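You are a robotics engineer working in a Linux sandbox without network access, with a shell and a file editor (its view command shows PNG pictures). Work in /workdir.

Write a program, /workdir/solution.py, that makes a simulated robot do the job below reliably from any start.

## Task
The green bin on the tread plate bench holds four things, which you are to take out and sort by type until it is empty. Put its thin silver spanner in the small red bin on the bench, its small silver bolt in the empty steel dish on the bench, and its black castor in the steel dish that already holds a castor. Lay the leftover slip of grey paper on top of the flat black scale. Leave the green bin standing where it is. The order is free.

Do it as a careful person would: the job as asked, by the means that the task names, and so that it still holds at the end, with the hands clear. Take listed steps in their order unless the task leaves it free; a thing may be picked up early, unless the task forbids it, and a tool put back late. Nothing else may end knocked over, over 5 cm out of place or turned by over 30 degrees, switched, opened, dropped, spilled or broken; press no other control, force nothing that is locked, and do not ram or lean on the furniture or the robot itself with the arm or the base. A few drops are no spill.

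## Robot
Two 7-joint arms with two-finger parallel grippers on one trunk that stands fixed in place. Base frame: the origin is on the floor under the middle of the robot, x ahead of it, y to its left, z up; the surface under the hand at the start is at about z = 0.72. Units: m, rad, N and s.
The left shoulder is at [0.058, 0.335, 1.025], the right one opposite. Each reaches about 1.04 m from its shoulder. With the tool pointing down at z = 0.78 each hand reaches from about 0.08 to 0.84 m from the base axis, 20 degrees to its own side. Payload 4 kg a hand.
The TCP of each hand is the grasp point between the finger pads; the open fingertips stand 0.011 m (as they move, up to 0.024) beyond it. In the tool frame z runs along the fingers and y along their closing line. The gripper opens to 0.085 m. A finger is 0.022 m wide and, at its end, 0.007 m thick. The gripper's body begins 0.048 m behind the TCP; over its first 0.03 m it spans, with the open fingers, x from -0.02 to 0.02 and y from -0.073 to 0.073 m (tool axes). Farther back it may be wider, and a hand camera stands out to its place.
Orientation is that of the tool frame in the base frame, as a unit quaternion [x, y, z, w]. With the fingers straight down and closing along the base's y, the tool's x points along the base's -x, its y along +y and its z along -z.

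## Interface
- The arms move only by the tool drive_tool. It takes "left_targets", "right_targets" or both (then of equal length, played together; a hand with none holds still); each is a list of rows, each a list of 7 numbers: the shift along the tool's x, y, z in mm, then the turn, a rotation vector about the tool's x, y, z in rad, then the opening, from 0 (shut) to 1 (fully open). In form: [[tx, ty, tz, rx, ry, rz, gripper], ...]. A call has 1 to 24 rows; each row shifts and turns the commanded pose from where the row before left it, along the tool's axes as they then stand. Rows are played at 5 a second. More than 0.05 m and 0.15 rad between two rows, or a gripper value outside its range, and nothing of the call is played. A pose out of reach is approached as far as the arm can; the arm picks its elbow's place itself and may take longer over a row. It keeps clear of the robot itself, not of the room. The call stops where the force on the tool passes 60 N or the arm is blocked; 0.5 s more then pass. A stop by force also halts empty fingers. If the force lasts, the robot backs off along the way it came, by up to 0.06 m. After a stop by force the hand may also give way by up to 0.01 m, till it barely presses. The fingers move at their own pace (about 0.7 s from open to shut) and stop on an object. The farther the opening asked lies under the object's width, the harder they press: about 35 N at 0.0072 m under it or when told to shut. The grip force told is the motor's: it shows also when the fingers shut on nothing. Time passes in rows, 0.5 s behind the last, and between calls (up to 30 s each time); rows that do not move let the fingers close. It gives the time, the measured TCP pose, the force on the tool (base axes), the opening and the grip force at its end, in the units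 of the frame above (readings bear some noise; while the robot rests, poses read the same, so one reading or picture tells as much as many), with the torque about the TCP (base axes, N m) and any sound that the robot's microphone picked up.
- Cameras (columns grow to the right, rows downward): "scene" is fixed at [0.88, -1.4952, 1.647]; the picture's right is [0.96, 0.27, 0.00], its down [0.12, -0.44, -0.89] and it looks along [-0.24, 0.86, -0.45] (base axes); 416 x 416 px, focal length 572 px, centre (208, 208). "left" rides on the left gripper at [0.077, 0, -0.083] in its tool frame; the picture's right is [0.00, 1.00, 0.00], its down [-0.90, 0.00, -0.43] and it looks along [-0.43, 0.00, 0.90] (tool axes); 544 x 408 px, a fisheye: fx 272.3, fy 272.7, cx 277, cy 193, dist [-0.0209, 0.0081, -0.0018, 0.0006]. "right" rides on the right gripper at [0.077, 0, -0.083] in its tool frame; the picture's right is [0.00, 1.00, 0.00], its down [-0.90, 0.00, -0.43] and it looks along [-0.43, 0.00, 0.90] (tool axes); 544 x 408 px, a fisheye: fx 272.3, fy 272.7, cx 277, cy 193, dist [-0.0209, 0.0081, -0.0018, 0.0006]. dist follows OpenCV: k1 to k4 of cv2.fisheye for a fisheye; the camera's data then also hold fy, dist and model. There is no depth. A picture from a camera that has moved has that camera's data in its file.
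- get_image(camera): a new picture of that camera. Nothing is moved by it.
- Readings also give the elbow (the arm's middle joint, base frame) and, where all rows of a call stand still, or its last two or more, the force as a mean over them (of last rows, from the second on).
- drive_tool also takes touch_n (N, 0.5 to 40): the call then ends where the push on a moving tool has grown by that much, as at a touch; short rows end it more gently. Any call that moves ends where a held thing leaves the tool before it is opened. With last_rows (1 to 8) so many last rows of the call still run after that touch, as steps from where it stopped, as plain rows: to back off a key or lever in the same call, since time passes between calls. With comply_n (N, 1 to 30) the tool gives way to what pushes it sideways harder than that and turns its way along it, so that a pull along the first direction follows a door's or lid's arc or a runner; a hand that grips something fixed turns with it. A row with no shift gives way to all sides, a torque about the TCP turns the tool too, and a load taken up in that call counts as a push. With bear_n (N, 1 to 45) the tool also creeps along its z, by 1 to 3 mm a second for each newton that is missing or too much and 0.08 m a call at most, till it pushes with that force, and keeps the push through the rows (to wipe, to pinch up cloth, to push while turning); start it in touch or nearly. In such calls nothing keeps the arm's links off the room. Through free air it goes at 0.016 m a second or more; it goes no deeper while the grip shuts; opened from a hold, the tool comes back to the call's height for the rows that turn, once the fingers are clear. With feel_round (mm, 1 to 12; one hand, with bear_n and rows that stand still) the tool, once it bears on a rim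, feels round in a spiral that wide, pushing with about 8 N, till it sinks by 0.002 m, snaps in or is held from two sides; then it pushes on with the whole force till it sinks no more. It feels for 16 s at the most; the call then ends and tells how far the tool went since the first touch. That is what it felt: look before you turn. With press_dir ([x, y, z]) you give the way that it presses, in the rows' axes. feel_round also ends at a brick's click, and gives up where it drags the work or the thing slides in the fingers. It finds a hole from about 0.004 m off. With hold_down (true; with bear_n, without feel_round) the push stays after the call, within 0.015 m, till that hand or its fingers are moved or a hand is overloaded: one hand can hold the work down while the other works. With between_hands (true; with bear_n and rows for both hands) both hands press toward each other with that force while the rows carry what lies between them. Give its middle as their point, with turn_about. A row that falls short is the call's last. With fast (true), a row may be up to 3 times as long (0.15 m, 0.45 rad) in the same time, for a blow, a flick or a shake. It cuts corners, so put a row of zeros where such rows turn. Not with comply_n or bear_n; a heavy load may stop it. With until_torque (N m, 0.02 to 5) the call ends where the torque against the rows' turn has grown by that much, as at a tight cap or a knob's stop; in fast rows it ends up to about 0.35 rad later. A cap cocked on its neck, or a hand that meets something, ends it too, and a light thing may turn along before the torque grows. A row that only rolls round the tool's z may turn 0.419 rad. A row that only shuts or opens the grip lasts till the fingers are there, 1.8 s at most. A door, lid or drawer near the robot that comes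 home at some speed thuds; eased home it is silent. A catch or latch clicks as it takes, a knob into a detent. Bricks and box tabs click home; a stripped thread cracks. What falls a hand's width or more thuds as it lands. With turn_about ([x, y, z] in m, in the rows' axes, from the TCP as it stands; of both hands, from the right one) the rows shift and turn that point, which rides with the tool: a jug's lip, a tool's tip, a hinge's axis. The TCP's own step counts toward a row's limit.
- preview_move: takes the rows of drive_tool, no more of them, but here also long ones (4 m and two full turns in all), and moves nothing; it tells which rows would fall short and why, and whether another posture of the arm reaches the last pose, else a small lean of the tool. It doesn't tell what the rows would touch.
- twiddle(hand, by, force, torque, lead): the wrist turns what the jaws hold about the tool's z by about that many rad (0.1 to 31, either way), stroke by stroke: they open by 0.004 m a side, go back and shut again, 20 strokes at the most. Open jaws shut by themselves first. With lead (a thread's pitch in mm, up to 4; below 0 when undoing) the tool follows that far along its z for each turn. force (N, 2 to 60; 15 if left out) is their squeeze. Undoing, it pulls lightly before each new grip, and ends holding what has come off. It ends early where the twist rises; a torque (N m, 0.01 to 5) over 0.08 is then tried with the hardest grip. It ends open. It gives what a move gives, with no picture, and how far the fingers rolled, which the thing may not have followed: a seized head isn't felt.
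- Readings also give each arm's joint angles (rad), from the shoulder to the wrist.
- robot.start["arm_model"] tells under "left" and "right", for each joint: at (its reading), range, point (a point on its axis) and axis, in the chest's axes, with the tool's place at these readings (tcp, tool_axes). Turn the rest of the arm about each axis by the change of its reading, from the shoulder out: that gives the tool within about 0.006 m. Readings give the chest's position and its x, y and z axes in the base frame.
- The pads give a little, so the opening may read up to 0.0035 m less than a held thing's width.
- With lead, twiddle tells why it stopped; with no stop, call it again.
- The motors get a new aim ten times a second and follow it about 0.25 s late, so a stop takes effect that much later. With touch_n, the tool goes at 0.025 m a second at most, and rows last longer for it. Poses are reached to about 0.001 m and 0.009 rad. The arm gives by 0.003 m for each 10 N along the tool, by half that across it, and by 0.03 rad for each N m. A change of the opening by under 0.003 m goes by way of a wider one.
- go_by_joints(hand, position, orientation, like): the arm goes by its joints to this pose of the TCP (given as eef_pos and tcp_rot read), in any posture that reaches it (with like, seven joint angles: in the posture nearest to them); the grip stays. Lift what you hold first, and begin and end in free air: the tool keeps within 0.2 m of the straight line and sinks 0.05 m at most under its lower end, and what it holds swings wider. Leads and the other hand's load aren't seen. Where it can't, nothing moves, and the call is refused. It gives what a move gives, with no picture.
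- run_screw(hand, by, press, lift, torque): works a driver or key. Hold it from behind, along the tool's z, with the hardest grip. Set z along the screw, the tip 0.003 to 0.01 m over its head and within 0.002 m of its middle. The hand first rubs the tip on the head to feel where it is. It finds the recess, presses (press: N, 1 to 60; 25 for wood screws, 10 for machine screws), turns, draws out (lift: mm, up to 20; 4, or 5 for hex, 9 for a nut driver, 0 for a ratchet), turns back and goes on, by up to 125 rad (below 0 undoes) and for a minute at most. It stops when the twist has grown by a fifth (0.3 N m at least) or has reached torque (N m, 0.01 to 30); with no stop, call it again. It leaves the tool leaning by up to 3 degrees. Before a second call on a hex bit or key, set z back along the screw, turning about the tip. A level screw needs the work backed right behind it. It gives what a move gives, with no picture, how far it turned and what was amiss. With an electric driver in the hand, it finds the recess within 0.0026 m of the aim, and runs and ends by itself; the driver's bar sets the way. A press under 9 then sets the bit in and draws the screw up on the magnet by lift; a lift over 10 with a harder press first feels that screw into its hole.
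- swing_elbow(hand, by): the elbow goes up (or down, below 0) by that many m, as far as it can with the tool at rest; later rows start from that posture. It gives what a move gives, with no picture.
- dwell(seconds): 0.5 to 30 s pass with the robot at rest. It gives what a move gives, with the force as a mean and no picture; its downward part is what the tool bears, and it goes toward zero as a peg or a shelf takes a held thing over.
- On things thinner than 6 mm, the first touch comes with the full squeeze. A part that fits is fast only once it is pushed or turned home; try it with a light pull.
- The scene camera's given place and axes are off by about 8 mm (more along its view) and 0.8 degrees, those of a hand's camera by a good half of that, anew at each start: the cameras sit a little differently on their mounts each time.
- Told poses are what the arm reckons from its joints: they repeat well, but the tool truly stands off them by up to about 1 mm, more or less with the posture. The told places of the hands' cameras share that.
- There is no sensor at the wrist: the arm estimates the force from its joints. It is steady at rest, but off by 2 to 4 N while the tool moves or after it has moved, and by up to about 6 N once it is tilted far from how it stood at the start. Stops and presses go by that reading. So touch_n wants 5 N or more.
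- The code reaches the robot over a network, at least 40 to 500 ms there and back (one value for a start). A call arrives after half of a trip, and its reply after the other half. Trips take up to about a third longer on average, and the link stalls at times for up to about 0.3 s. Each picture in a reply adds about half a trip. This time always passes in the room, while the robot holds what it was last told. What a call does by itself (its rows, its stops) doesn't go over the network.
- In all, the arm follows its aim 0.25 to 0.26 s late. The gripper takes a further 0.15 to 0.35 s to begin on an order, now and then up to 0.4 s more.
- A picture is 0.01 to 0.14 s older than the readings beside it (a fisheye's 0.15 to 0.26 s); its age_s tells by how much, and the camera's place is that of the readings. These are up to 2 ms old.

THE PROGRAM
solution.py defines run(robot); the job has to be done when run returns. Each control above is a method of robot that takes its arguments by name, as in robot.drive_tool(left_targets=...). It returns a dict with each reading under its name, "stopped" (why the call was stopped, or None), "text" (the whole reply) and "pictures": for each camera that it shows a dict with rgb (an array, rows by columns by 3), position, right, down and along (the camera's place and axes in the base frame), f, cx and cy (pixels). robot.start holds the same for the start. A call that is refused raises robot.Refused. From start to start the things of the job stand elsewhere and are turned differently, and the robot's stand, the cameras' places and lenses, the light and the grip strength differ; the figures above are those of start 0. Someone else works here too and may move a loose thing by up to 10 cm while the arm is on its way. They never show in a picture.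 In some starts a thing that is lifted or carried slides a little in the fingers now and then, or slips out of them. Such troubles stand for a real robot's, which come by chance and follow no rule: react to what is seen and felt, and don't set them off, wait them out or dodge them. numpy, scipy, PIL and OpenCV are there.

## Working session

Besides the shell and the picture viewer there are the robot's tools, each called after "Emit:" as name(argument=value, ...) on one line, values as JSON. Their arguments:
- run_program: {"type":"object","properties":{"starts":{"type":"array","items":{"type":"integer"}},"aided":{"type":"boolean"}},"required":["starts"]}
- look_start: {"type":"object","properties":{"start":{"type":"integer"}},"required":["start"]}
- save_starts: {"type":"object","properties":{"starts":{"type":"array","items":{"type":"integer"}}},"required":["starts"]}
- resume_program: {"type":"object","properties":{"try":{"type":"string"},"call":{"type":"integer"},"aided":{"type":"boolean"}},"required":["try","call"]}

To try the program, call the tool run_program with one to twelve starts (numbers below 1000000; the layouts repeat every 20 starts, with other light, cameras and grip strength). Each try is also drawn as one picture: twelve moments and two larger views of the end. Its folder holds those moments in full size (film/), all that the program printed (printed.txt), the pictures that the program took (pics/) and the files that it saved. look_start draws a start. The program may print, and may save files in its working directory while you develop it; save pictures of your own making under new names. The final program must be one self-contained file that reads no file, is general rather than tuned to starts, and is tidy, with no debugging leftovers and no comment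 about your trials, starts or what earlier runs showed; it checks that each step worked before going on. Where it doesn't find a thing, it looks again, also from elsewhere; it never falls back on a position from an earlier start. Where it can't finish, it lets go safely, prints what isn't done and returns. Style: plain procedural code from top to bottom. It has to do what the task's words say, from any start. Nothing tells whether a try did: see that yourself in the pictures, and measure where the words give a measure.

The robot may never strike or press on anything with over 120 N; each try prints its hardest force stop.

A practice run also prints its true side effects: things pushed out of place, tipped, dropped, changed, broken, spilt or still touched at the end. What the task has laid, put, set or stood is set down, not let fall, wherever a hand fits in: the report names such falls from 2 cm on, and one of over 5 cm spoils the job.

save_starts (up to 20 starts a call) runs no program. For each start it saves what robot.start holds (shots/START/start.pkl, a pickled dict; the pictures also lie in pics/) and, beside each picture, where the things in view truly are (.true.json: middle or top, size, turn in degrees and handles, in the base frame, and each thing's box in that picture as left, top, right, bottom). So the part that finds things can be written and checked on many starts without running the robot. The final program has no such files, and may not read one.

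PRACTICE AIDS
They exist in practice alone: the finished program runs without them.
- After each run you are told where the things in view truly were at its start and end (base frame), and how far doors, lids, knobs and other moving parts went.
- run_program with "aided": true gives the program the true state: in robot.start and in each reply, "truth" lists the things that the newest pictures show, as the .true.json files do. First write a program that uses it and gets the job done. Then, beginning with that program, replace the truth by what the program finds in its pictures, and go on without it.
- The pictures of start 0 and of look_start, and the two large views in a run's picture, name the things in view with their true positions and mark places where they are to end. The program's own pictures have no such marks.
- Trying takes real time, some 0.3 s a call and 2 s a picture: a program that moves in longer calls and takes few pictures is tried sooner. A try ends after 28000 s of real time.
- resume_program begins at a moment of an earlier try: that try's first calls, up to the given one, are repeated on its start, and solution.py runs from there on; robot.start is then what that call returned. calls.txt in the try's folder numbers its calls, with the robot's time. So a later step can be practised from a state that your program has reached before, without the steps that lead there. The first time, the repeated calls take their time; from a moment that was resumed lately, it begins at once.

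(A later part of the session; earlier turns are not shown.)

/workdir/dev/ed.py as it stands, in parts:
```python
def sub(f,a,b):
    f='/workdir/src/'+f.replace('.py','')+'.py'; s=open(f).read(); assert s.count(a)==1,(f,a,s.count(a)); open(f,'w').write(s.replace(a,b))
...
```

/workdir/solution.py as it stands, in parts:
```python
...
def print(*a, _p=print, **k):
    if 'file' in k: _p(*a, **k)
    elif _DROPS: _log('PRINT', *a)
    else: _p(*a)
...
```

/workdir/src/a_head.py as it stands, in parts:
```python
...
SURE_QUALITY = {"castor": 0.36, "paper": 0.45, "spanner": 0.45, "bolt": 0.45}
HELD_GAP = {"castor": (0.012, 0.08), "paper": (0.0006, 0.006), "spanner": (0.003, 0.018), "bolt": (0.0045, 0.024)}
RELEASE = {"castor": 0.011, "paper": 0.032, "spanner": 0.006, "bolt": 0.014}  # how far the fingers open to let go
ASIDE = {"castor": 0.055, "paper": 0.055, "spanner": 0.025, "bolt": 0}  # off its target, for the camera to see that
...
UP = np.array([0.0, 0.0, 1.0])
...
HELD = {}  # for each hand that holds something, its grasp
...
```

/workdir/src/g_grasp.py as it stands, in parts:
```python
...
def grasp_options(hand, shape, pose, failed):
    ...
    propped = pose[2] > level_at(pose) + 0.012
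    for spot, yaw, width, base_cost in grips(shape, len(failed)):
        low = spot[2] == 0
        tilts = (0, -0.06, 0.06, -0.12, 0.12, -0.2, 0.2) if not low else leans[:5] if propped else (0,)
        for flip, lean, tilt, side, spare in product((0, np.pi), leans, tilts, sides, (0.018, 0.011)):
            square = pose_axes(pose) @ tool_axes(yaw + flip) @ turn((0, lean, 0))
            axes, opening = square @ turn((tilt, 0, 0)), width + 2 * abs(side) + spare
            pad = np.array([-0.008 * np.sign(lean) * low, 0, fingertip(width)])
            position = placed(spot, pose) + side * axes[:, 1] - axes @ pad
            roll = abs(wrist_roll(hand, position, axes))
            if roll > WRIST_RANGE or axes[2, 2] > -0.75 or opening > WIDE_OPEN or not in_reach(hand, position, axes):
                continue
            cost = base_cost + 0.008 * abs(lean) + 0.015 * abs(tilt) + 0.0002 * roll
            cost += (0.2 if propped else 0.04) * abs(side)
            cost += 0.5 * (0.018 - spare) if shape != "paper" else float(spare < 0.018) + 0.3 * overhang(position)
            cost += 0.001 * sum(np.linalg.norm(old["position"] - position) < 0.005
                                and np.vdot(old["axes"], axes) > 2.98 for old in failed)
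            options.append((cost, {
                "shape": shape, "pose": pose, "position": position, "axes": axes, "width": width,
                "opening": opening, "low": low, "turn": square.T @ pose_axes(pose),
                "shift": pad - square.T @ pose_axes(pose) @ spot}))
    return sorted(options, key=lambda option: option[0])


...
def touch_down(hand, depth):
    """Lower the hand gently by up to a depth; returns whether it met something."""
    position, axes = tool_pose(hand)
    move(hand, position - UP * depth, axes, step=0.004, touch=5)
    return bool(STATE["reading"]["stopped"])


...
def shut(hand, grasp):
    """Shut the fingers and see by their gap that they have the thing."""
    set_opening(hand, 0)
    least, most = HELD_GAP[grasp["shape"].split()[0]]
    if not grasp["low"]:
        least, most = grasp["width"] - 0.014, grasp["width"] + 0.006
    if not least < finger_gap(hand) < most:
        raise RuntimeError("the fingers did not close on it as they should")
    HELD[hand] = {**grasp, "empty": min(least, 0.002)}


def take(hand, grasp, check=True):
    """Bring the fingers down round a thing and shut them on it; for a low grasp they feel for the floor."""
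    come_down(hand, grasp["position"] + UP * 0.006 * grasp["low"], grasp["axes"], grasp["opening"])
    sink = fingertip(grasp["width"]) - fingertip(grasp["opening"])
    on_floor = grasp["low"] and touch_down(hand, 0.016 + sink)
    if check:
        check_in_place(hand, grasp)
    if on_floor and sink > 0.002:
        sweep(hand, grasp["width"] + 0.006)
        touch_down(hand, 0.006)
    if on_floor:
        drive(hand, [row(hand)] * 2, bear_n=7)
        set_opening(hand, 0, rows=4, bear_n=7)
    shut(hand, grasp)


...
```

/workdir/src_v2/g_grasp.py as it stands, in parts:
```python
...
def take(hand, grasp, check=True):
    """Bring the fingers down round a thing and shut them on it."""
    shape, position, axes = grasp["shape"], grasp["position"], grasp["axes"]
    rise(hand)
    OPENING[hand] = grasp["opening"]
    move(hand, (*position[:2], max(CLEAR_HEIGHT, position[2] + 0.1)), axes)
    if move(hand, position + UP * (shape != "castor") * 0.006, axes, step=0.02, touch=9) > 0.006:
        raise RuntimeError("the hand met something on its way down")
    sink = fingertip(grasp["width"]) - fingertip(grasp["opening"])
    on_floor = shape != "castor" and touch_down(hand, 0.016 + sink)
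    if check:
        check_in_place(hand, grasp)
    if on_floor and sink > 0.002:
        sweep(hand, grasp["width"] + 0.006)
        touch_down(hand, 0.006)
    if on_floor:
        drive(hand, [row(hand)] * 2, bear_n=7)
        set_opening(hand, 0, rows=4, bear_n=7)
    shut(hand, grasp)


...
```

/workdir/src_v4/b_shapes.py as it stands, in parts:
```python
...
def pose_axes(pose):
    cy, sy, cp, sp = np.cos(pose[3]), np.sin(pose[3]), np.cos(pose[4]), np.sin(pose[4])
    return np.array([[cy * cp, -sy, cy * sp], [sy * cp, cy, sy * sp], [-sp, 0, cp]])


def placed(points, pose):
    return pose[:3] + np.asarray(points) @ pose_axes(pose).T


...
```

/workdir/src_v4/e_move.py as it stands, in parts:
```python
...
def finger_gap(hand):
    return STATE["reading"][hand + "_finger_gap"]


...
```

View /workdir/dev/s.png

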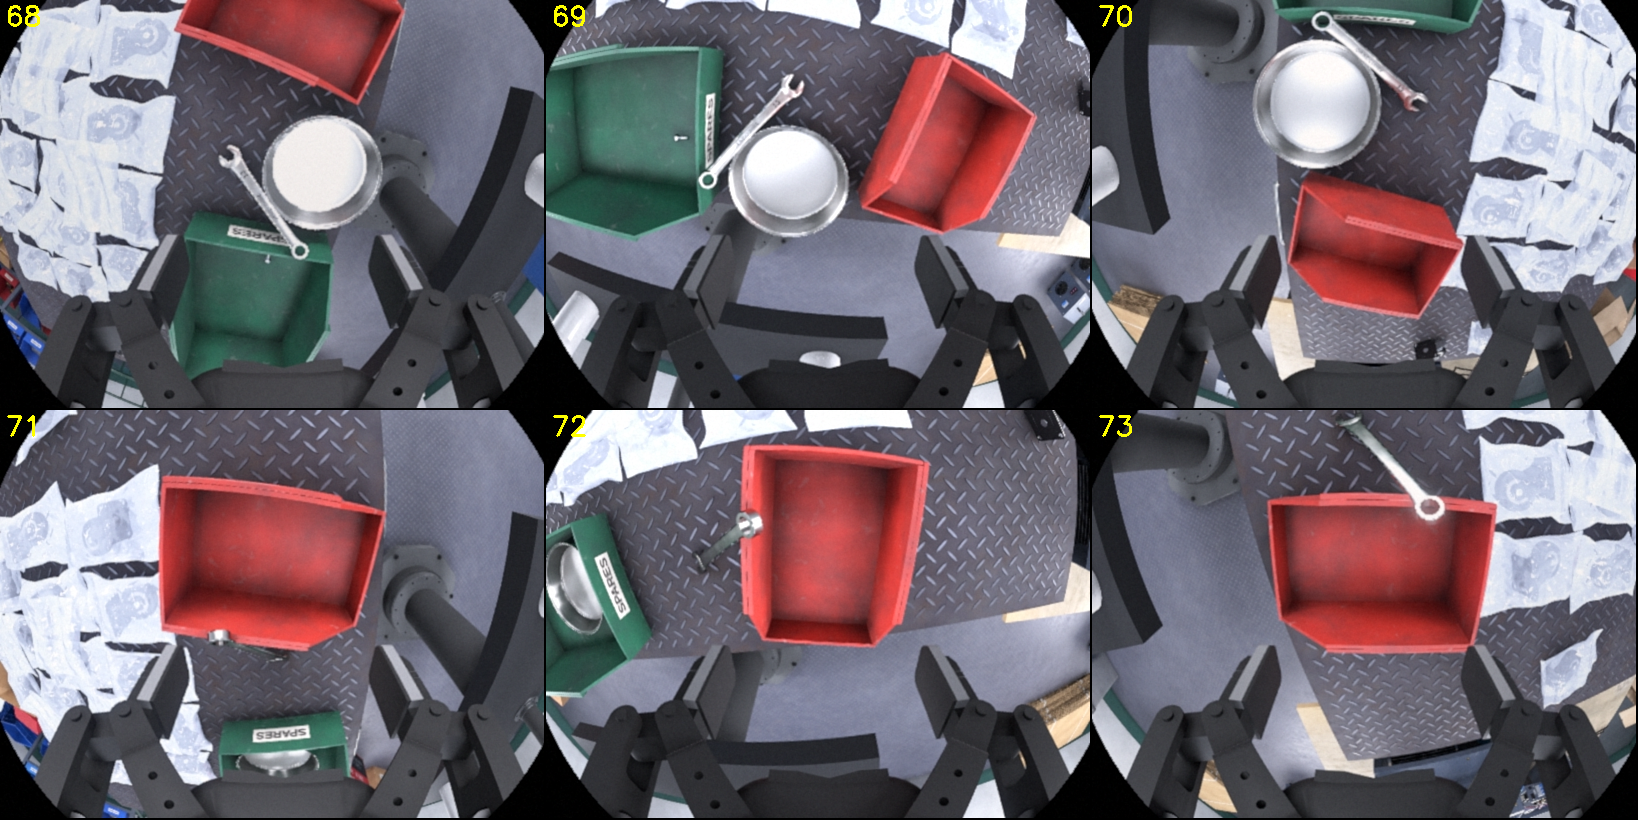

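```bash
cd /workdir && grep -v '    fit' runs/025_start112/log.txt | awk '$1+0>=640 && $1+0<=680' | cut -c1-300; grep -n . runs/025_start112/calls.txt | awk -F'[ :]+' '{print}' | grep -E " 6[4-7][0-9]\.[0-9]" | cut -c1-200 | head -40
```

```text
 640.5 find_fixture empty dish <68,69,70> -> (([ 0.4966 -0.2332  0.72    0.      0.      0.    ], 1.504)) 
 640.5 locate spanner <68,69,70> -> (0.616, spanner, [ 0.5599 -0.1829  0.7577  5.6298  0.3938  0.    ]) 
 640.5 find_thing right spanner -> (0.616, spanner, [ 0.5599 -0.1829  0.7577  5.6298  0.3938  0.    ]) TRUE [0.561, -0.183, 0.759] yaw -38.0 tilt 32
 640.5 plan_grasp spanner {position=[ 0.5558 -0.1745  0.7889] opening=0.033 width=0.015 yaw/lean=[145.  11.  32.]}
 660.7 touch_down right 0.01711 -> False tcp [ 0.5562 -0.1751  0.7776] gap 0.0333
 662.3 take right {position=[ 0.5558 -0.1745  0.7889] opening=0.033 width=0.015 yaw/lean=[145.  11.  32.]} -> None tcp [ 0.5551 -0.1767  0.7794] gap 0.0057
 675.3 DROPPED spanner tcp [ 0.5645 -0.4124  0.8878] gap 0.0159
 675.3 carry RAISED RuntimeError('test drop') tcp [ 0.5645 -0.4124  0.8878] gap 0.0159
 675.3 deliver RAISED RuntimeError('test drop') tcp [ 0.5645 -0.4124  0.8878] gap 0.0159
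 675.3 PRINT spanner: test drop
 678.0 let_go right 0.012 -> None tcp [ 0.5652 -0.412   0.9275] gap 0.0279
248:248 640.5 s drive_tool
249:249 640.8 s get_image
250:250 653.2 s drive_tool
251:251 659.0 s drive_tool
252:252 660.7 s drive_tool
253:253 662.3 s drive_tool
254:254 664.9 s drive_tool
255:255 669.6 s drive_tool
256:256 671.2 s drive_tool
257:257 672.6 s drive_tool
258:258 675.3 s drive_tool
259:259 676.5 s drive_tool
260:260 678.0 s drive_tool
```

```bash
cd /workdir && for f in runs/0{1,2}*_start*/log.txt; do awk -v f=$f '/plan_grasp/{shape=$0; sub(/.*plan_grasp /,"",shape); sub(/ [{N].*/,"",shape); lean=$0; sub(/.*yaw\/lean=/,"",lean)} / take .*-> None/{ if (shape ~ /spanner/) print $NF, shape, "|", f, $1, lean}' $f; done | sort -n > /tmp/gaps.txt; wc -l /tmp/gaps.txt; awk '{print $1, ($3=="on"?"edge":"flat")}' /tmp/gaps.txt | uniq -c | head -60; awk '$1<0.0130 || $1>0.0142' /tmp/gaps.txt | cut -c1-120
```

```text
194 /tmp/gaps.txt
      1 0.0039 flat
      2 0.0040 edge
      2 0.0040 flat
      1 0.0041 edge
      1 0.0043 flat
      1 0.0055 flat
      1 0.0057 flat
      1 0.0080 edge
      1 0.0097 flat
      3 0.0127 flat
      2 0.0128 flat
      7 0.0131 flat
      1 0.0132 edge
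     12 0.0132 flat
     14 0.0133 flat
      5 0.0134 flat
     23 0.0135 flat
      1 0.0136 edge
     42 0.0136 flat
     46 0.0137 flat
      4 0.0139 flat
      5 0.0140 flat
      5 0.0141 flat
      5 0.0144 flat
      2 0.0145 flat
      1 0.0148 flat
      1 0.0151 flat
      4 0.0152 flat
0.0039 spanner | runs/025_start106/log.txt 1059.2 [-179.    0.   -0.]}
0.0040 spanner on its edge | runs/025_start104/log.txt 748.5 [81.  1. -0.]}
0.0040 spanner on its edge | runs/025_start114/log.txt 514.5 [-95. -37.   4.]}
0.0040 spanner | runs/025_start102/log.txt 674.9 [-163.  -14.  -20.]}
0.0040 spanner | runs/025_start114/log.txt 562.2 [-111.   16.    4.]}
0.0041 spanner on its edge | runs/023_start92/log.txt 982.4 [136. -17. -18.]}
0.0043 spanner | runs/025_start114/log.txt 728.5 [-118.  -18.  -13.]}
0.0055 spanner | runs/024_start721/log.txt 559.9 [-112.   18.  -28.]}
0.0057 spanner | runs/025_start112/log.txt 662.3 [145.  11.  32.]}
0.0080 spanner on its edge | runs/023_start92/log.txt 866.8 [89. 36. -1.]}
0.0097 spanner | runs/011_start43/log.txt 1324.9 [165.  -2.  -7.]}
0.0127 spanner | runs/018_start59/log.txt 1003.8 [-171.    3.  -20.]}
0.0127 spanner | runs/018_start59/log.txt 1065.4 [-154.   13.  -27.]}
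0.0127 spanner | runs/025_start102/log.txt 721.8 [-70. -23.  -8.]}
0.0128 spanner | runs/018_start47/log.txt 1221.3 [-99.  24.  -4.]}
0.0128 spanner | runs/022_start79/log.txt 879.7 [-160.   -4.   10.]}
0.0144 spanner | runs/011_start43/log.txt 1073.2 [-149.    0.   -0.]}
0.0144 spanner | runs/018_start40/log.txt 1111.7 [-146.    7.  -10.]}
0.0144 spanner | runs/018_start40/log.txt 1208.8 [-161.    0.   -0.]}
0.0144 spanner | runs/018_start40/log.txt 1264.4 [-161.    0.   -0.]}
0.0144 spanner | runs/023_start99/log.txt 487.8 [-80.   6.   1.]}
0.0145 spanner | runs/022_start72/log.txt 1220.4 [177.  -0.  -6.]}
0.0145 spanner | runs/022_start72/log.txt 910.0 [-141.    3.   -3.]}
0.0148 spanner | runs/018_start52/log.txt 1289.7 [-158.    6.  -14.]}
0.0151 spanner | runs/018_start47/log.txt 1182.1 [154.   0.  -0.]}
0.0152 spanner | runs/011_start43/log.txt 1002.2 [-91.   0.  -0.]}
0.0152 spanner | runs/011_start43/log.txt 1192.4 [160.   5.  13.]}
0.0152 spanner | runs/011_start43/log.txt 923.8 [84.  0. -0.]}
0.0152 spanner | runs/018_start59/log.txt 696.2 [-95.   0.  -0.]}
```

```bash
cd /workdir && cat src/b_shapes.py src/e_move.py
```

```text
# ---------------------------------------------------------------- shapes
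# A shape is a list of convex parts, each given by its corner points. A pose is
# (x, y, z, yaw, pitch, swivel), with z at the thing's underside.

def wrap(angle):
    return (angle + np.pi) % (2 * np.pi) - np.pi


def turn(vector):
    return Rotation.from_rotvec(vector).as_matrix()


def direction(angle):
    return np.array([np.cos(angle), np.sin(angle), 0.0])


def pose_axes(pose):
    cy, sy, cp, sp = np.cos(pose[3]), np.sin(pose[3]), np.cos(pose[4]), np.sin(pose[4])
    return np.array([[cy * cp, -sy, cy * sp], [sy * cp, cy, sy * sp], [-sp, 0, cp]])


def placed(points, pose):
    return pose[:3] + np.asarray(points) @ pose_axes(pose).T


def block(xs, ys, zs):
    return np.array([(x, y, z) for x in xs for y in ys for z in zs], float)


def ring(radius, z, x=0.0, y=0.0, count=16):
    return np.array([[x, y, z] + radius * direction(a) for a in np.arange(count) * 2 * np.pi / count])


def bin_shape(size):
    """A parts bin: the box up to its low front, which faces its own -y, the back and the sides."""
    wide, long, high, shoulder, front = size
    sides = [np.vstack([block((x,), (-long, long), (0, front)), block((x - WALL, x + WALL), (shoulder, long), (high,))])
             for x in (-wide, wide)]
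    return [block((-wide, wide), (-long, long), (0, front)), block((-wide, wide), (long,), (0, high)), *sides]


PLATE = block((-0.025, 0.025), (-0.025, 0.025), (0, 0.004))
WHEEL = np.vstack([ring(radius, 0)[:, [0, 2, 1]] + [WHEEL_TRAIL, side, AXLE]
                   for radius, side in ((0.0215, -0.0095), (0.0248, -0.004), (0.0248, 0.004), (0.0215, 0.0095))])
FORK = np.vstack([ring(0.018, 0.014, count=10), block((0.008, 0.02), (-0.012, 0.012), (AXLE,))])
SPANNER = [np.vstack([ring(0.0105, z, -0.075) for z in (0.002, 0.007)]),
           np.vstack([ring(0.0135, z, 0.069) for z in (0.002, 0.007)]),
           np.vstack([block((-0.07,), (-0.005, 0.005), (0.003, 0.007)),
                      block((0.065,), (-0.0075, 0.0075), (0.003, 0.007))])]


def toppled(parts, degrees, middle):
    """Parts turned about x, y and z, and laid on the ground with their middle over the origin."""
    parts = [Rotation.from_euler("xyz", degrees, degrees=True).apply(part - middle) for part in parts]
    return [part - UP * np.vstack(parts)[:, 2].min() for part in parts]


SHAPES = {
    "green bin": bin_shape(BIN_SIZE["green bin"]),
    "red bin": bin_shape(BIN_SIZE["red bin"]),
    "castor": [PLATE, FORK, WHEEL],
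    "castor on its nose": toppled([PLATE, FORK, WHEEL], (0, 69, 0), (0.008, 0, 0.03)),
    "castor on its heel": toppled([PLATE, FORK, WHEEL], (0, -109, 0), (0.008, 0, 0.03)),
    "castor on its left": toppled([PLATE, FORK, WHEEL], (-103, 0, 90), (0.008, 0, 0.03)),
    "castor on its right": toppled([PLATE, FORK, WHEEL], (103, 0, 90), (0.008, 0, 0.03)),
    "spanner": SPANNER,
    "spanner on its edge": toppled(SPANNER, (90, 0, 0), (0, 0, 0.0045)),
    "bolt": [block((-0.008, 0.008), (-0.003, 0.003), (0.003, 0.006))],
    "paper": [block((-0.06, 0.06), (-0.0375, 0.0375), (0.0005,))],
}


def parts_at(name, pose):
    """The parts of a thing at a pose; a castor's plate swivels under its fork."""
    swivelled = np.array([*pose[:3], pose[3] + pose[5], 0])
    return [placed(part, swivelled if part is PLATE else pose) for part in SHAPES[name]]


def outline(corners, step=0.002):
    """Points along a closed polygon, each with the direction of its edge."""
    points, angles = [], []
    for a, b in zip(corners, np.roll(corners, -1, 0)):
        count = max(1, round(np.linalg.norm(b - a) / step))
        points += [a + (b - a) * (k + 0.5) / count for k in range(count)]
        angles += [np.arctan2(b[1] - a[1], b[0] - a[0])] * count
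    return np.column_stack([points, angles])


def rectangle(half_x, half_y, z, y=0.0):
    return block((-half_x, half_x), (y - half_y, y + half_y), (z,))[[0, 1, 3, 2]]


OUTLINES = {
    "dish": outline(ring(DISH_RADIUS - 0.001, DISH_HEIGHT, count=96), 0.005),
    "scale": np.vstack([outline(rectangle(0.084, 0.108, SCALE_HEIGHT), 0.006),
                        outline(rectangle(0.0305, 0.0125, SCALE_HEIGHT, y=-0.0855), 0.0015)]),
}


def bin_walls(name):
    wide, long, high, shoulder, front = BIN_SIZE[name]
    edge = outline(rectangle(wide - WALL / 2, long - WALL / 2, 0), 0.005)[:, :2]
    tops = np.interp(edge[:, 1], (-long, shoulder), (front, high))
    return np.vstack([np.column_stack([edge, tops * share]) for share in np.linspace(0.05, 1, 16)])


DISH_WALL = np.vstack([ring(DISH_FLOOR_RADIUS + 0.002 + 0.011 * k, DISH_FLOOR + (DISH_HEIGHT - DISH_FLOOR) * k,
                            count=90) for k in np.linspace(0.2, 1, 5)])
SOLIDS = {
    "green bin": bin_walls("green bin"),
    "red bin": bin_walls("red bin"),
    "castor dish": DISH_WALL,
    "empty dish": DISH_WALL,
    "other castor": np.vstack([WHEEL, FORK, block((WHEEL_TRAIL,), (-0.015, 0.015), (AXLE,))]),
}


# ---------------------------------------------------------------- moving
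# A step that goes wrong raises RuntimeError; the attempt is then wound up and begun anew.

def tool_pose(hand):
    reading = STATE["reading"]
    return np.array(reading[hand + "_eef_pos"]), Rotation.from_quat(reading[hand + "_tcp_rot"]).as_matrix()


def finger_gap(hand):
    return STATE["reading"][hand + "_finger_gap"]


def tool_axes(yaw, lean=(0, 0, 0)):
    """The fingers point down and close across the direction yaw; the whole is then leaned."""
    return turn(lean) @ turn(UP * yaw) @ np.diag([-1.0, 1.0, -1.0])


def yaw_and_lean(axes):
    pivot = np.cross(-UP, axes[:, 2])
    size = np.linalg.norm(pivot)
    lean = pivot / max(size, 1e-9) * np.arctan2(size, -axes[2, 2])
    closing = turn(-lean) @ axes[:, 1]
    return np.arctan2(-closing[0], closing[1]), lean


def bearing(hand, point):
    return np.arctan2(point[1] - SHOULDER[hand][1], point[0] - SHOULDER[hand][0])


def wrist_roll(hand, position, axes):
    """How far the last joint stands from the middle of its range in a pose."""
    return wrap(yaw_and_lean(axes)[0] - bearing(hand, position) - np.pi)


def in_reach(hand, position, axes):
    return np.linalg.norm(position - HAND_LENGTH * axes[:, 2] - SHOULDER[hand]) <= ARM_REACH


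def reaching(hand, position, axes):
    """The axes, leaned outward as far as the arm needs to get to a position."""
    pivot = direction(bearing(hand, position) - np.pi / 2)
    for angle in np.arange(0, 0.7, 0.01):
        if in_reach(hand, position, turn(pivot * angle) @ axes):
            return turn(pivot * angle) @ axes
    raise RuntimeError("a place is out of reach")


def row(hand, shift=(0, 0, 0), rotation=(0, 0, 0)):
    return [*(1000 * float(v) for v in shift), *map(float, rotation), float(OPENING[hand] / WIDE_OPEN)]


def rows_to(hand, position, axes, step):
    """Rows along a straight line; the wrist rolls the way round that keeps it in its range."""
    start, now = tool_pose(hand)
    yaw, lean = yaw_and_lean(now)
    by_joint = bearing(hand, start) + np.pi - SIDE[hand] * STATE["reading"][hand + "_joint angles"][6]
    first = np.array([by_joint + wrap(yaw - by_joint), *lean])
    last = np.array([bearing(hand, position) + np.pi + wrist_roll(hand, position, axes), *yaw_and_lean(axes)[1]])
    count = int(max(np.linalg.norm(position - start) / step, np.linalg.norm(last - first) / 0.12)) + 1
    rows = []
    for angles in np.linspace(first, last, count + 1)[1:]:
        then = tool_axes(angles[0], angles[1:])
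        rows.append(row(hand, now.T @ (position - start) / count, Rotation.from_matrix(now.T @ then).as_rotvec()))
        now = then
    return rows


def drive(hand, rows, **options):
    """Play rows; returns why they were stopped, or an empty text."""
    for first in range(0, len(rows), 24):
        STATE["reading"] = STATE["robot"].drive_tool(**{hand + "_targets": rows[first:first + 24]}, **options)
        if hand in HELD and finger_gap(hand) < HELD[hand]["empty"]:
            del HELD[hand]
            raise RuntimeError("it slipped out of the fingers")
        if STATE["reading"]["stopped"]:
            return STATE["reading"]["stopped"]
    return ""


def move(hand, position, axes, step=0.04, touch=None):
    """Move straight to a pose, or with touch (N) till something is met; returns what is left to go."""
    position = np.asarray(position, float)
    axes = reaching(hand, position, axes)
    for _ in range(2):
        rows = rows_to(hand, position, axes, step)
        stopped = drive(hand, rows, touch_n=touch) if touch else drive(hand, rows + [row(hand)])
        if "left the tool" not in stopped:
            break
    left = np.linalg.norm(position - tool_pose(hand)[0])
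    if left > 0.01 and not touch:
        raise RuntimeError("the hand did not get where it was sent")
    return left


def rise(hand, height=CLEAR_HEIGHT, step=0.04):
    position, axes = tool_pose(hand)
    if position[2] < height - 0.003:
        move(hand, (*position[:2], height), axes, step)


def travel(hand, position, axes, step=0.04):
    """Go to a pose above the things, rising clear of them first."""
    rise(hand, min(position[2], CLEAR_HEIGHT), step)
    move(hand, position, axes, step)


def set_opening(hand, width, rows=1, **options):
    steps = []
    for OPENING[hand] in np.linspace(OPENING[hand], width, rows + 1)[1:]:
        steps.append(row(hand))
    drive(hand, steps, **options)


def park(hand):
    """Take an empty hand to its own side, high up and with the arm in its ordinary posture."""
    rise(hand, BENCH + 0.28)
    position, axes = np.array([0.42, 0.44 * SIDE[hand], BENCH + 0.32]), tool_axes(np.pi)
    try:
        STATE["reading"] = STATE["robot"].go_by_joints(
            hand=hand, position=position.tolist(), orientation=Rotation.from_matrix(axes).as_quat().tolist(),
            like=[0, 0.3, -0.3, 1.5, 0, 1.4, 0])
    except STATE["robot"].Refused:
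        move(hand, position, axes)


def look(hand):
    picture = STATE["robot"].get_image(camera=hand)["pictures"][hand]
    return make_view(hand, picture, *tool_pose(hand), finger_gap(hand))


def look_around(hand, spot, z):
    """Three views from above a spot; the camera circles it as the wrist rolls."""
    rise(hand)
    OPENING[hand] = WIDE_OPEN
    position, views = np.array([spot[0], spot[1], z]), []
    for roll in (-1.5, 0, 1.5):
        travel(hand, position, tool_axes(bearing(hand, position) + np.pi + roll))
        views.append(look(hand))
    return views
```

```bash
cd /workdir && cat src/c_camera.py; cat dev/regress.py dev/ed.py
```

```text
# ---------------------------------------------------------------- cameras

def fingertip(width):
    """How far the fingertips stand beyond the TCP at an opening; they move on an arc."""
    return np.sqrt(0.05715 ** 2 - (width / 2 - 0.005) ** 2) - 0.0321


def gripper_boxes(width):
    """The hand as boxes in the tool frame (low x, y, z, high x, y, z); the last is the gap between the fingers."""
    tip, inner = fingertip(width), width / 2
    knuckle = 0.0625 + 0.0105 * np.sqrt(width / WIDE_OPEN)
    wide = min(inner + 0.037, knuckle)
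    return np.array([
        [-0.011, inner, tip - 0.040, 0.011, inner + 0.012, tip],
        [-0.011, -inner - 0.012, tip - 0.040, 0.011, -inner, tip],
        [-0.020, inner, tip - 0.065, 0.020, wide, tip - 0.040],
        [-0.020, -wide, tip - 0.065, 0.020, -inner, tip - 0.040],
        [-0.020, -knuckle, -0.095, 0.020, knuckle, tip - 0.065],
        [-0.038, -0.038, -0.150, 0.038, 0.038, -0.088],
        [-0.055, -0.020, -0.120, -0.037, 0.020, -0.075],
        [0.038, -0.022, -0.150, 0.100, 0.022, -0.078],
        [-0.050, -0.050, -0.300, 0.092, 0.050, -0.150],
        [-0.011, -inner, tip - 0.065, 0.011, inner, tip]])


def camera_pose(view, mount=None):
    """Place and axes of a view's camera, corrected for how it sits on its mount."""
    mount = MOUNT[view["hand"]] if mount is None else mount
    axes = view["axes"]
    return view["position"] + axes @ mount[:3], axes @ Rotation.from_rotvec(mount[3:6]).as_matrix()


def project(view, points, mount=None):
    """Pixels (column, row) of points of the base frame."""
    origin, axes = camera_pose(view, mount)
    local = (np.asarray(points) - origin) @ axes
    radius = np.hypot(local[..., 0], local[..., 1]) + 1e-9
    angle = np.arctan2(radius, local[..., 2])
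    bent = angle * np.polyval([*view["dist"][::-1], 1], angle ** 2)
    return local[..., :2] * (bent / radius)[..., None] * view["focal"] + view["centre"]


def on_plane(view, pixels, z, mount=None):
    """The points at height z that these pixels show."""
    origin, axes = camera_pose(view, mount)
    flat = (np.asarray(pixels) - view["centre"]) / view["focal"]
    bent = np.hypot(flat[..., 0], flat[..., 1])[..., None] + 1e-9
    angle = bent
    for _ in range(4):
        angle = bent / np.polyval([*view["dist"][::-1], 1], angle ** 2)
    rays = np.concatenate([flat / bent * np.sin(angle), np.cos(angle)], -1) @ axes.T
    return origin + rays * (z - origin[2]) / rays[..., 2:]


def balance(picture):
    """The gain that makes a picture's highlights white, and the colour of its greys."""
    rgb = np.float32(picture["rgb"])
    greys = rgb[np.ptp(rgb, axis=2) < 0.35 * rgb.max(2)]
    return max(1, 230 / np.percentile(rgb.mean(2), 99.7)), np.median(greys / greys.mean(1, keepdims=True), axis=0)


def make_view(hand, picture, tcp, axes, width):
    """A picture with its camera data and a mask of the pixels that the hand leaves clear."""
    gain, cast = BALANCE[hand]
    rgb = np.minimum(np.float32(picture["rgb"]) * gain, 255)
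    view = {"hand": hand, "rgb": rgb, "colours": cv2.split(blur(rgb / cast, 0.8)),
            "position": np.array(picture["position"]),
            "axes": np.array([picture["right"], picture["down"], picture["along"]]).T,
            "focal": np.array([picture["f"], picture["fy"]]),
            "centre": np.array([picture["cx"], picture["cy"]]), "dist": picture["dist"]}
    rows, columns = np.indices(view["rgb"].shape[:2])
    clear = np.uint8(np.hypot(columns - view["centre"][0], rows - view["centre"][1]) < 280)
    for box in gripper_boxes(width)[:5]:
        corners = np.array(np.meshgrid(*box.reshape(2, 3).T)).reshape(3, -1).T
        cv2.fillConvexPoly(clear, cv2.convexHull(np.int32(project(view, tcp + corners @ axes.T))), 0)
    view["clear"] = np.float32(cv2.erode(clear, np.ones((15, 15), np.uint8)))
    return view


def grid(centre, half, cell):
    """A level square of map cells; rows run along x and columns along y."""
    steps = np.arange(-round(half / cell), round(half / cell) + 1) * cell
    return np.stack(np.meshgrid(centre[0] + steps, centre[1] + steps, indexing="ij"), -1)


def lift(xy, z):
    return np.concatenate([xy, np.broadcast_to(z, xy.shape[:-1])[..., None]], -1)


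def sample(image, pixels):
    pixels = np.float32(pixels)
    return cv2.remap(image, pixels[..., 0], pixels[..., 1], cv2.INTER_LINEAR)


def blur(image, sigma):
    return cv2.GaussianBlur(image, (0, 0), sigma)


def rectify(view, image, xy, z):
    """An image of a view as it lies on the level plane at z, and where that plane is in sight."""
    pixels = project(view, lift(xy, z))
    return sample(image, pixels), sample(view["clear"], pixels) > 0.99


def pixel_grid(view):
    return np.dstack(np.indices(view["clear"].shape)[::-1])


def tread_matches(views, xy, size, search):
    """Pairs of pixels of two views that show the same patch of the bench."""
    maps, matches = [], []
    for view in views:
        grey, seen = rectify(view, view["rgb"].mean(2), xy, BENCH)
        detail = blur(grey, 0.8) - blur(grey, 4)
        maps.append((detail / np.sqrt(blur(detail ** 2, 6) + 4), seen))
    cell, span = xy[1, 0, 0] - xy[0, 0, 0], size + search
    for i, j in zip(*np.triu_indices(len(views), 1)):
        spots, shifts = [], []
        for r in range(span, len(xy) - span, size):
            for c in range(span, len(xy) - span, size):
                patch = np.s_[r - size:r + size + 1, c - size:c + size + 1]
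                window = np.s_[r - span:r + span + 1, c - span:c + span + 1]
                if not (maps[i][1][patch].all() and maps[j][1][window].all()):
                    continue
                fit = cv2.matchTemplate(maps[j][0][window], maps[i][0][patch], cv2.TM_CCOEFF_NORMED)
                a, b = np.unravel_index(fit.argmax(), fit.shape)
                if fit[a, b] > 0.55 and 0 < a < 2 * search and 0 < b < 2 * search:
                    fine = [(t[2] - t[0]) / (4 * t[1] - 2 * t[0] - 2 * t[2])
                            for t in (fit[a - 1:a + 2, b], fit[a, b - 1:b + 2])]
                    spots.append(xy[r, c])
                    shifts.append((np.array([a, b]) - search + fine) * cell)
        if spots:
            matches.append((views[i], project(views[i], lift(np.array(spots), BENCH)),
                            views[j], project(views[j], lift(np.add(spots, shifts), BENCH))))
    return matches


def calibrate(hand, views, centre):
    """Find how a camera sits on its mount: its views of the bench have to agree."""
    xy = grid(centre, 0.24, 0.0015)

    def misfit(mount):
        gaps = [(on_plane(a, pa, BENCH, mount) - on_plane(b, pb, BENCH, mount))[:, :2].ravel()
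                for a, pa, b, pb in matches]
        return np.concatenate([*gaps, mount[:3] * 0.08, mount[3:] * 0.05])

    for size, search, scale in ((24, 13, 0.002), (12, 4, 0.0006), (12, 2, 0.0003)):
        matches = tread_matches(views, xy, size, search)
        fit = least_squares(misfit, MOUNT[hand], loss="cauchy", f_scale=scale, x_scale=0.005)
        MOUNT[hand] = fit.x
    return np.sum(np.abs(fit.fun) < 0.0006) > max(300, len(fit.fun) / 2)
# offline replay of the finding steps of whole runs: regress.py run...
import sys,time; sys.path.insert(0,'/workdir/dev')
from lab import *
cv2.setNumThreads(1)
g=lib(*'abcdefgh'); KEY={'castor':'bare castor','paper':'paper scrap','spanner':'spanner','bolt':'castor bolt'}
def err(name,pose,ms):
    tr=[t for a in ms for t in a['truth'] or [] if t['name']==KEY[name]]
    return '%.0f'%(1000*np.linalg.norm(pose[:2]-tr[0]['centre'][:2])) if tr else '?'
for run in sys.argv[1:]:
    m=tags(run); out=[run[-3:]]; g['MOUNT'].update(m[12]['mount']); W=m[12]['world']; g['WORLD'].clear()
    for name,i in (('green bin',0),('scale',0),('castor dish',0),('red bin',6),('empty dish',6)):
        f=g['find_fixture'](name,[view_of(g,a) for a in m[i:i+6]],np.array(m[i]['pos'][:2]),0.32)
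        f=[q for p,q in f if np.linalg.norm(p[:2]-W[name][:2])<.01]
        out.append('%s %.2f'%(name[:3],f[0] if f else 0))
    i=12; k=-1; names=list(KEY); prev=''
    while i<len(m):
        tag=m[i]['tag']; g['WORLD'].clear(); g['WORLD'].update({a:b.copy() for a,b in m[min(i+3,len(m)-1)]['world'].items()})
        if not tag.startswith('look_around'): i+=1; prev=tag; continue
        A=[view_of(g,a) for a in m[i:i+3]]; g['look_around']=lambda *a: A
        if 'take_references' in tag and 'take_references' not in prev: k+=1; out.append('|'+names[k][:3]); nb=0
        elif 'make_room' in tag and i==12:
            ev=[g['dark'](v) for v in A]; gu=g['search_shape']('castor',A,ev,g['WORLD']['castor dish'],.07,.734,1)[0]
            out.append('other %.2f'%g['fit_shape']('castor',A,ev,g['turned'](gu,8))[1])
        elif 'find_in_bin' in tag and nb<3:
            r=g['find_in_bin'](m[i]['hand'],names[k],0); nb+=1; out.append('b%.2f%s/%s'%(r[0],'' if r[1]==names[k] else '*',err(names[k],r[2],m[i:i+3])))
        elif 'find_by_change' in tag and nb<4:
            b=[j for j,a in enumerate(m[:i]) if 'take_references' in a['tag'] and a['hand']==m[i]['hand'] and np.linalg.norm(np.subtract(a['pos'],m[i]['pos']))<0.005 and abs(np.dot(a['rot'],m[i]['rot']))>0.995][-1]
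            r=g['find_by_change'](m[i]['hand'],names[k],np.array(m[i]['pos'][:2]),0,[view_of(g,a) for a in m[b:b+3]]); nb+=1
            out.append('c%.2f%s/%s'%(r[0],'' if r[1]==names[k] else '*',err(names[k],r[2],m[i:i+3])))
        prev=tag; i+=3
    print(' '.join(out),flush=True)
def sub(f,a,b):
    f='/workdir/src/'+f.replace('.py','')+'.py'; s=open(f).read(); assert s.count(a)==1,(f,a,s.count(a)); open(f,'w').write(s.replace(a,b))
def swap(f,start,end,new):
    """replace from the line holding `start` up to (not including) `end` (None = end of file)"""
    f='/workdir/src/'+f.replace('.py','')+'.py'; s=open(f).read(); i=s.index(start); j=len(s) if end is None else s.index(end,i+1)
    open(f,'w').write(s[:i]+new+s[j:])
```

```bash
cd /workdir && cat src/d_match.py
```

```text
# ---------------------------------------------------------------- matching

def ramp(value, low, high):
    return np.float32(np.clip((value - low) / (high - low), 0, 1))


def green(view):
    r, g, b = view["colours"]
    return ramp((g - r) / (g + r + 12), 0.05, 0.15) * ramp(b / (g + 6), 1.4, 1.15)


def red(view):
    r, g, b = view["colours"]
    return ramp((r - g) / (r + g + 12), 0.12, 0.3) * ramp((g - b) / (r + 12), 0.3, 0.18)


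def disc(size):
    return cv2.getStructuringElement(cv2.MORPH_ELLIPSE, (size, size))


def matt_grey(view):
    """The picture's grey without its small highlights."""
    return cv2.morphologyEx(blur(view["rgb"], 0.8).mean(2), cv2.MORPH_OPEN, disc(13))


def dark(view):
    return ramp(np.log(matt_grey(view) + 10), np.log(190), np.log(60))


def not_green(view, doubt=0):
    """What is not green; with some doubt (in grey levels), deep shadows do not count."""
    r, g, _ = view["colours"]
    return ramp((g - r + doubt) / (g + r + 12), 0.16, 0.07)


def dark_not_green(view):
    grey = matt_grey(view)
    floor = np.percentile(grey[green(view) > 0.5], 85) if np.any(green(view) > 0.5) else 90
    return cv2.morphologyEx(not_green(view), cv2.MORPH_CLOSE, disc(7)) * ramp(grey / floor, 1.4, 1.0)


def small_blobs(image):
    """An evidence image without its large blobs."""
    _, labels, stats, _ = cv2.connectedComponentsWithStats(np.uint8(image > 0.5))
    large = np.hypot(stats[:, cv2.CC_STAT_WIDTH], stats[:, cv2.CC_STAT_HEIGHT]) > 75
    large[0] = False
    return image * (cv2.dilate(np.uint8(large[labels]), disc(9)) == 0)


def change(before, after, shadow):
    """Where a view differs from an earlier one from the same place, whatever their exposures.

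    What has only darkened to the share shadow of its former brightness does not count.
    """
    pixels = project(before, on_plane(after, pixel_grid(after), BENCH + 0.015))
    old, new = sample(blur(before["rgb"], 1), pixels), blur(after["rgb"], 1)
    seen = (sample(before["clear"], pixels) > 0.99) & (after["clear"] > 0)
    scaled = np.minimum(old * np.median(new[seen] / (old[seen] + 1), axis=0), 250)
    lowest, highest = shadow * cv2.erode(scaled, disc(3)), cv2.dilate(np.where(old > 240, 255, scaled), disc(3))
    beyond = np.maximum(new - highest, lowest - new) / (np.minimum(scaled, new).clip(0, 110) + 40)
    return ramp(beyond.max(2), 0.08, 0.2) * seen


def draw(parts, origin, xy, z):
    """The silhouette of convex parts on a map at height z, as seen from origin."""
    mask = np.zeros(xy.shape[:2], np.uint8)
    for part in parts:
        flat = origin[:2] + (part[:, :2] - origin[:2]) * (z - origin[2]) / (part[:, 2:] - origin[2])
        cells = (flat - xy[0, 0])[:, ::-1] / (xy[1, 0, 0] - xy[0, 0, 0])
        cv2.fillConvexPoly(mask, cv2.convexHull(np.int32(np.round(cells * 16))), 255, cv2.LINE_8, 4)
    return np.float32(mask) / 255


def contrast(image, seen, sigma):
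    """An image less its local mean, where it is seen."""
    seen = np.float32(seen)
    return (image - blur(image * seen, sigma) / (blur(seen, sigma) + 1e-6)) * seen


def contrast_maps(views, evidence, xy, z, sigma):
    """For each view: the camera's place, the contrast of its evidence, and where that counts."""
    maps = []
    for view, image in zip(views, evidence):
        flat, seen = rectify(view, image, xy, z)
        maps.append((camera_pose(view)[0], contrast(flat, seen, sigma / (xy[1, 0, 0] - xy[0, 0, 0])), seen))
    return maps


def peaks(scores, xy, yaws, count, apart):
    """The best (x, y, yaw, score) in a stack of score maps, one map for each yaw."""
    best, found = scores.max(0), []
    for _ in range(count):
        r, c = np.unravel_index(best.argmax(), best.shape)
        found.append((*xy[r, c], yaws[scores[:, r, c].argmax()], best[r, c]))
        best[np.linalg.norm(xy - xy[r, c], axis=-1) < apart] = -np.inf
    return found


def climb(score, pose, steps):
    """Raise a score by changing those entries of a pose whose step is not zero."""
    free = np.flatnonzero(steps)
    basis = np.diag(steps)[free]
    simplex = np.vstack([np.zeros(len(free)), np.eye(len(free))])
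    fit = minimize(lambda v: -score(pose + v @ basis), simplex[0], method="Nelder-Mead",
                   options={"initial_simplex": simplex, "xatol": 0.04, "fatol": np.inf})
    return pose + fit.x @ basis, -fit.fun


def shape_scale(name):
    """Radius of a shape, its middle height, and the map cell and blur that suit it."""
    corners = np.vstack(SHAPES[name])
    radius = np.linalg.norm(corners[:, :2], axis=1).max()
    cell = np.clip(radius / 90, 0.0005, 0.002)
    return radius, corners[:, 2].max() / 2, cell, max(0.004, 7 * cell)


def search_shape(name, views, evidence, centre, half, level, count):
    """Rough poses at which a shape, standing at a level, fits the evidence best."""
    radius, middle, cell, sigma = shape_scale(name)
    xy, z = grid(centre, half, 2 * cell), level + middle
    total = sum(weight for _, weight, _ in contrast_maps(views, evidence, xy, z, 2 * sigma))
    yaws, stamp = np.radians(np.arange(0, 360, 10)), grid((0, 0), radius + 0.004, 2 * cell)
    scores = np.array([cv2.filter2D(total, -1, draw(parts_at(name, np.array([0, 0, 0, yaw, 0, 0])),
                                                    np.array([0, 0, 10.0]), stamp, 0),
                                    borderType=cv2.BORDER_CONSTANT) for yaw in yaws])
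    return [np.array([x, y, level, yaw, 0, 0]) for x, y, yaw, _ in peaks(scores, xy, yaws, count, radius / 2)]


def search_spanner(views, evidence, centre, half):
    """Rough poses of the spanner, which may lean on things: the lines in space on which the views agree."""
    cell, layer, margin = 0.004, 0.008, 22
    xy, heights = grid(centre, half, cell), BENCH + np.arange(0.008, 0.16, layer)
    votes = np.dstack([sum(weight for _, weight, _ in contrast_maps(views, evidence, xy, z, 0.012)) for z in heights])
    windows = np.lib.stride_tricks.sliding_window_view(np.pad(votes, margin), votes.shape)
    fits = []
    for yaw, pitch in product(np.radians(np.arange(0, 180, 6)), np.linspace(-0.9, 0.9, 13)):
        line = np.outer(np.linspace(-0.08, 0.08, 13), pose_axes([0, 0, 0, yaw, pitch])[:, 0])
        scores = sum(windows[tuple(step)] for step in np.int32(np.round(line / (cell, cell, layer))) + margin)
        r, c, k = np.unravel_index(scores.argmax(), scores.shape)
        fits.append((scores[r, c, k], np.array([*xy[r, c], heights[k] - 0.005, yaw, pitch, 0])))
    return [pose for _, pose in sorted(fits, key=lambda fit: -fit[0])[:2]]


def fit_shape(name, views, evidence, guesses, raised=False):
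    """The pose near one of the guesses whose silhouettes fit best, and how well (0 to 1)."""
    radius, middle, cell, sigma = shape_scale(name)
    for coarse in (2.5, 1):
        xy, z = grid(guesses[0], radius + middle + 0.045, cell * coarse), guesses[0][2] + middle
        maps = contrast_maps(views, evidence, xy, z, sigma * coarse)

        def score(pose):
            parts = parts_at(name, pose)
            return sum(np.vdot(draw(parts, origin, xy, z), weight) for origin, weight, _ in maps)

        step, swing = 4 * cell * coarse, 0.1 * coarse
        steps = [step, step, 2 * step * raised, swing, swing * (raised and "spanner" in name),
                 swing * (name == "castor")]
        pose, best = max((climb(score, guess, steps) for guess in guesses), key=lambda fit: fit[1])
        guesses = [pose]
    masks = [draw(parts_at(name, pose), origin, xy, z) for origin, _, _ in maps]
    ideal = sum(np.vdot(mask, contrast(mask, seen, sigma / cell)) for mask, (_, _, seen) in zip(masks, maps))
    whole = np.vdot(masks[0], masks[0] - blur(masks[0], sigma / cell))
    return pose, best / max(ideal, 0.4 * whole, 1)


def turned(pose, count):
    """A pose, turned to so many directions."""
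    angles = np.arange(count) * 2 * np.pi / count
    return [np.array([*pose[:3], pose[3] + angle, pose[4] * np.cos(angle), pose[5]]) for angle in angles]


def edge_field(views, xy, z):
    """Edge directions on a level plane (as doubled angles), averaged over the views."""
    total, count = 0, 0
    for view in views:
        rgb, seen = rectify(view, np.log(blur(view["rgb"], 0.7) + 20), xy, z)
        slope = cv2.Sobel(rgb, -1, 0, 1) / 8 + 1j * cv2.Sobel(rgb, -1, 1, 0) / 8
        field = -(slope ** 2).sum(2) / ((np.abs(slope) ** 2).sum(2) + 0.003)
        total = total + np.float32(np.dstack([field.real, field.imag]) * seen[..., None])
        count = count + np.float32(seen)
    return total / np.maximum(count, min(1.5, len(views)))[..., None]


def find_outlines(name, views, centre, half, count):
    """The poses (with their quality) at which the edges in the views follow an outline best."""
    line, cell, turning = OUTLINES[name], 0.0015, name == "scale"
    xy = grid(centre, half + 0.12, cell)
    field = edge_field(views, xy, BENCH + line[0, 2])
    rough, fine = blur(field, 2), blur(field, 1.2)

    def edges(pose):
        angles = 2 * (line[:, 3] + pose[3])
        return placed(line[:, :3], pose)[:, :2], np.column_stack([np.cos(angles), np.sin(angles)])

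    def score(pose):
        points, along = edges(pose)
        return np.mean(np.sum(sample(fine, (points - xy[0, 0])[None, :, ::-1] / cell)[0] * along, 1))

    yaws, scores = np.radians(np.arange(0, 360, 4 if turning else 360)), []
    reach = round(np.linalg.norm(line[:, :2], axis=1).max() / cell / 2) + 1
    for yaw in yaws:
        points, along = edges(np.array([0, 0, 0, yaw, 0, 0]))
        stamp = np.zeros((2 * reach + 1, 2 * reach + 1, 2), np.float32)
        np.add.at(stamp, tuple(np.int32(np.round(points / cell / 2) + reach).T), along)
        scores.append(sum(cv2.filter2D(rough[::2, ::2, k], -1, stamp[..., k], borderType=cv2.BORDER_CONSTANT)
                          for k in (0, 1)))
    scores = np.where(np.abs(xy[::2, ::2] - centre[:2]).max(-1) <= half, scores, -np.inf)
    return [climb(score, np.array([x, y, BENCH, yaw, 0, 0]), [cell, cell, 0, 0.02 * turning, 0, 0])
            for x, y, yaw, _ in peaks(scores, xy[::2, ::2], yaws, count, 0.05)]


def brightness(views, points):
    """The median grey of some points over the views that see them."""
    greys = []
    for view in views:
        grey, seen = rectify(view, view["rgb"].mean(2), points[None, :, :2], points[0, 2])
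        greys += list(grey[seen])
    return np.median(greys) if greys else np.nan


def display_glow(views, pose):
    """How many times brighter a scale's display is than the top around it."""
    display = block(np.linspace(-0.026, 0.026, 9), (-0.093, -0.078), (SCALE_HEIGHT,))
    around = outline(rectangle(0.037, 0.018, SCALE_HEIGHT, y=-0.0855), 0.005)[:, :3]
    sides = [brightness(views, placed(side, pose)) for side in np.array_split(around, 6)]
    return brightness(views, placed(display, pose)) / np.sort(sides)[-2]
```

```bash
cd /workdir && cp -r src src_v5 && python - <<'E'
import sys; sys.path.insert(0,'dev')
from ed import *
sub('a_head','''HELD_GAP = {"castor": (0.012, 0.08), "paper": (0.0006, 0.006), "spanner": (0.003, 0.018), "bolt": (0.0045, 0.024)}
''','''HELD_GAPS = {"castor": [(0.012, 0.08)], "paper": [(0.0006, 0.006)], "bolt": [(0.0045, 0.024)],
             "spanner": [(0.003, 0.005), (0.012, 0.016)]}  # held flat or by its edges; in between, a rim is caught too
''')
sub('g_grasp','''    least, most = HELD_GAP[grasp["shape"].split()[0]]
    if not grasp["low"]:
        least, most = grasp["width"] - 0.014, grasp["width"] + 0.006
    if not least < finger_gap(hand) < most:
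        raise RuntimeError("the fingers did not close on it as they should")
    HELD[hand] = {**grasp, "empty": min(least, 0.002)}
''','''    gaps = HELD_GAPS[grasp["shape"].split()[0]] if grasp["low"] else [(grasp["width"] - 0.014, grasp["width"] + 0.006)]
    if not any(least < finger_gap(hand) < most for least, most in gaps):
        raise RuntimeError("the fingers did not close on it as they should")
    HELD[hand] = {**grasp, "empty": min(gaps[0][0], 0.002)}
''')
sub('g_grasp','''            position = placed(spot, pose) + side * axes[:, 1] - axes @ pad
''','''            position = placed(spot, pose) + side * axes[:, 1] - axes @ pad - UP * 0.003 * propped
''')
sub('g_grasp','''"opening": opening, "low": low, "turn": square.T @ pose_axes(pose),
                "shift": pad - square.T @ pose_axes(pose) @ spot}))''','''"opening": opening, "low": low, "propped": propped, "turn": square.T @ pose_axes(pose),
                "shift": pad - square.T @ pose_axes(pose) @ spot}))''')
sub('g_grasp','''    """Bring the fingers down round a thing and shut them on it; for a low grasp they feel for the floor."""
''','''    """Bring the fingers down round a thing and shut them on it.

    For a low grasp they feel for the floor, but they do not reach far under a thing that is propped up.
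    """
''')
sub('g_grasp','''touch_down(hand, 0.016 + sink)''','''touch_down(hand, sink + (0.006 if grasp["propped"] else 0.016))''')
E
awk 'length>120{print FILENAME": "FNR}' src/[a-h]*.py; grep -n "HELD_GAP\b" src/*.py; cat dev/build.sh
```

```text
#!/bin/bash
# usage: build.sh ['extra python line']
cd /workdir; cat src/*.py > solution.py; echo "$1" >> solution.py; python -c "import solution"
```

```bash
cd /workdir && cat src/[a-h]*.py > solution.py && python - <<'E'
import ast,re
s=open('solution.py').read(); t=ast.parse(s)
names=[]
for n in t.body:
    if isinstance(n,ast.FunctionDef): names.append(n.name)
    elif isinstance(n,ast.Assign):
        for x in ast.walk(n.targets[0]):
            if isinstance(x,ast.Name): names.append(x.id)
for n in names:
    c=len(re.findall(r'\b'+n+r'\b',s))
    if c<2: print('unused',n)
for f in [n for n in ast.walk(t) if isinstance(n,ast.FunctionDef)]:
    loads={x.id for x in ast.walk(f) if isinstance(x,ast.Name) and isinstance(x.ctx,ast.Load)}
    stores={x.id for x in ast.walk(f) if isinstance(x,ast.Name) and isinstance(x.ctx,ast.Store)}|{a.arg for a in f.args.args}
    u=stores-loads-{'_'}
    if u: print(f.name,u)
print(len(s.split('\n')))
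E
grep -n "open(\|pickle\|truth\|start [0-9]\|trial" solution.py; python -c "import solution"
```

```text
1279
```

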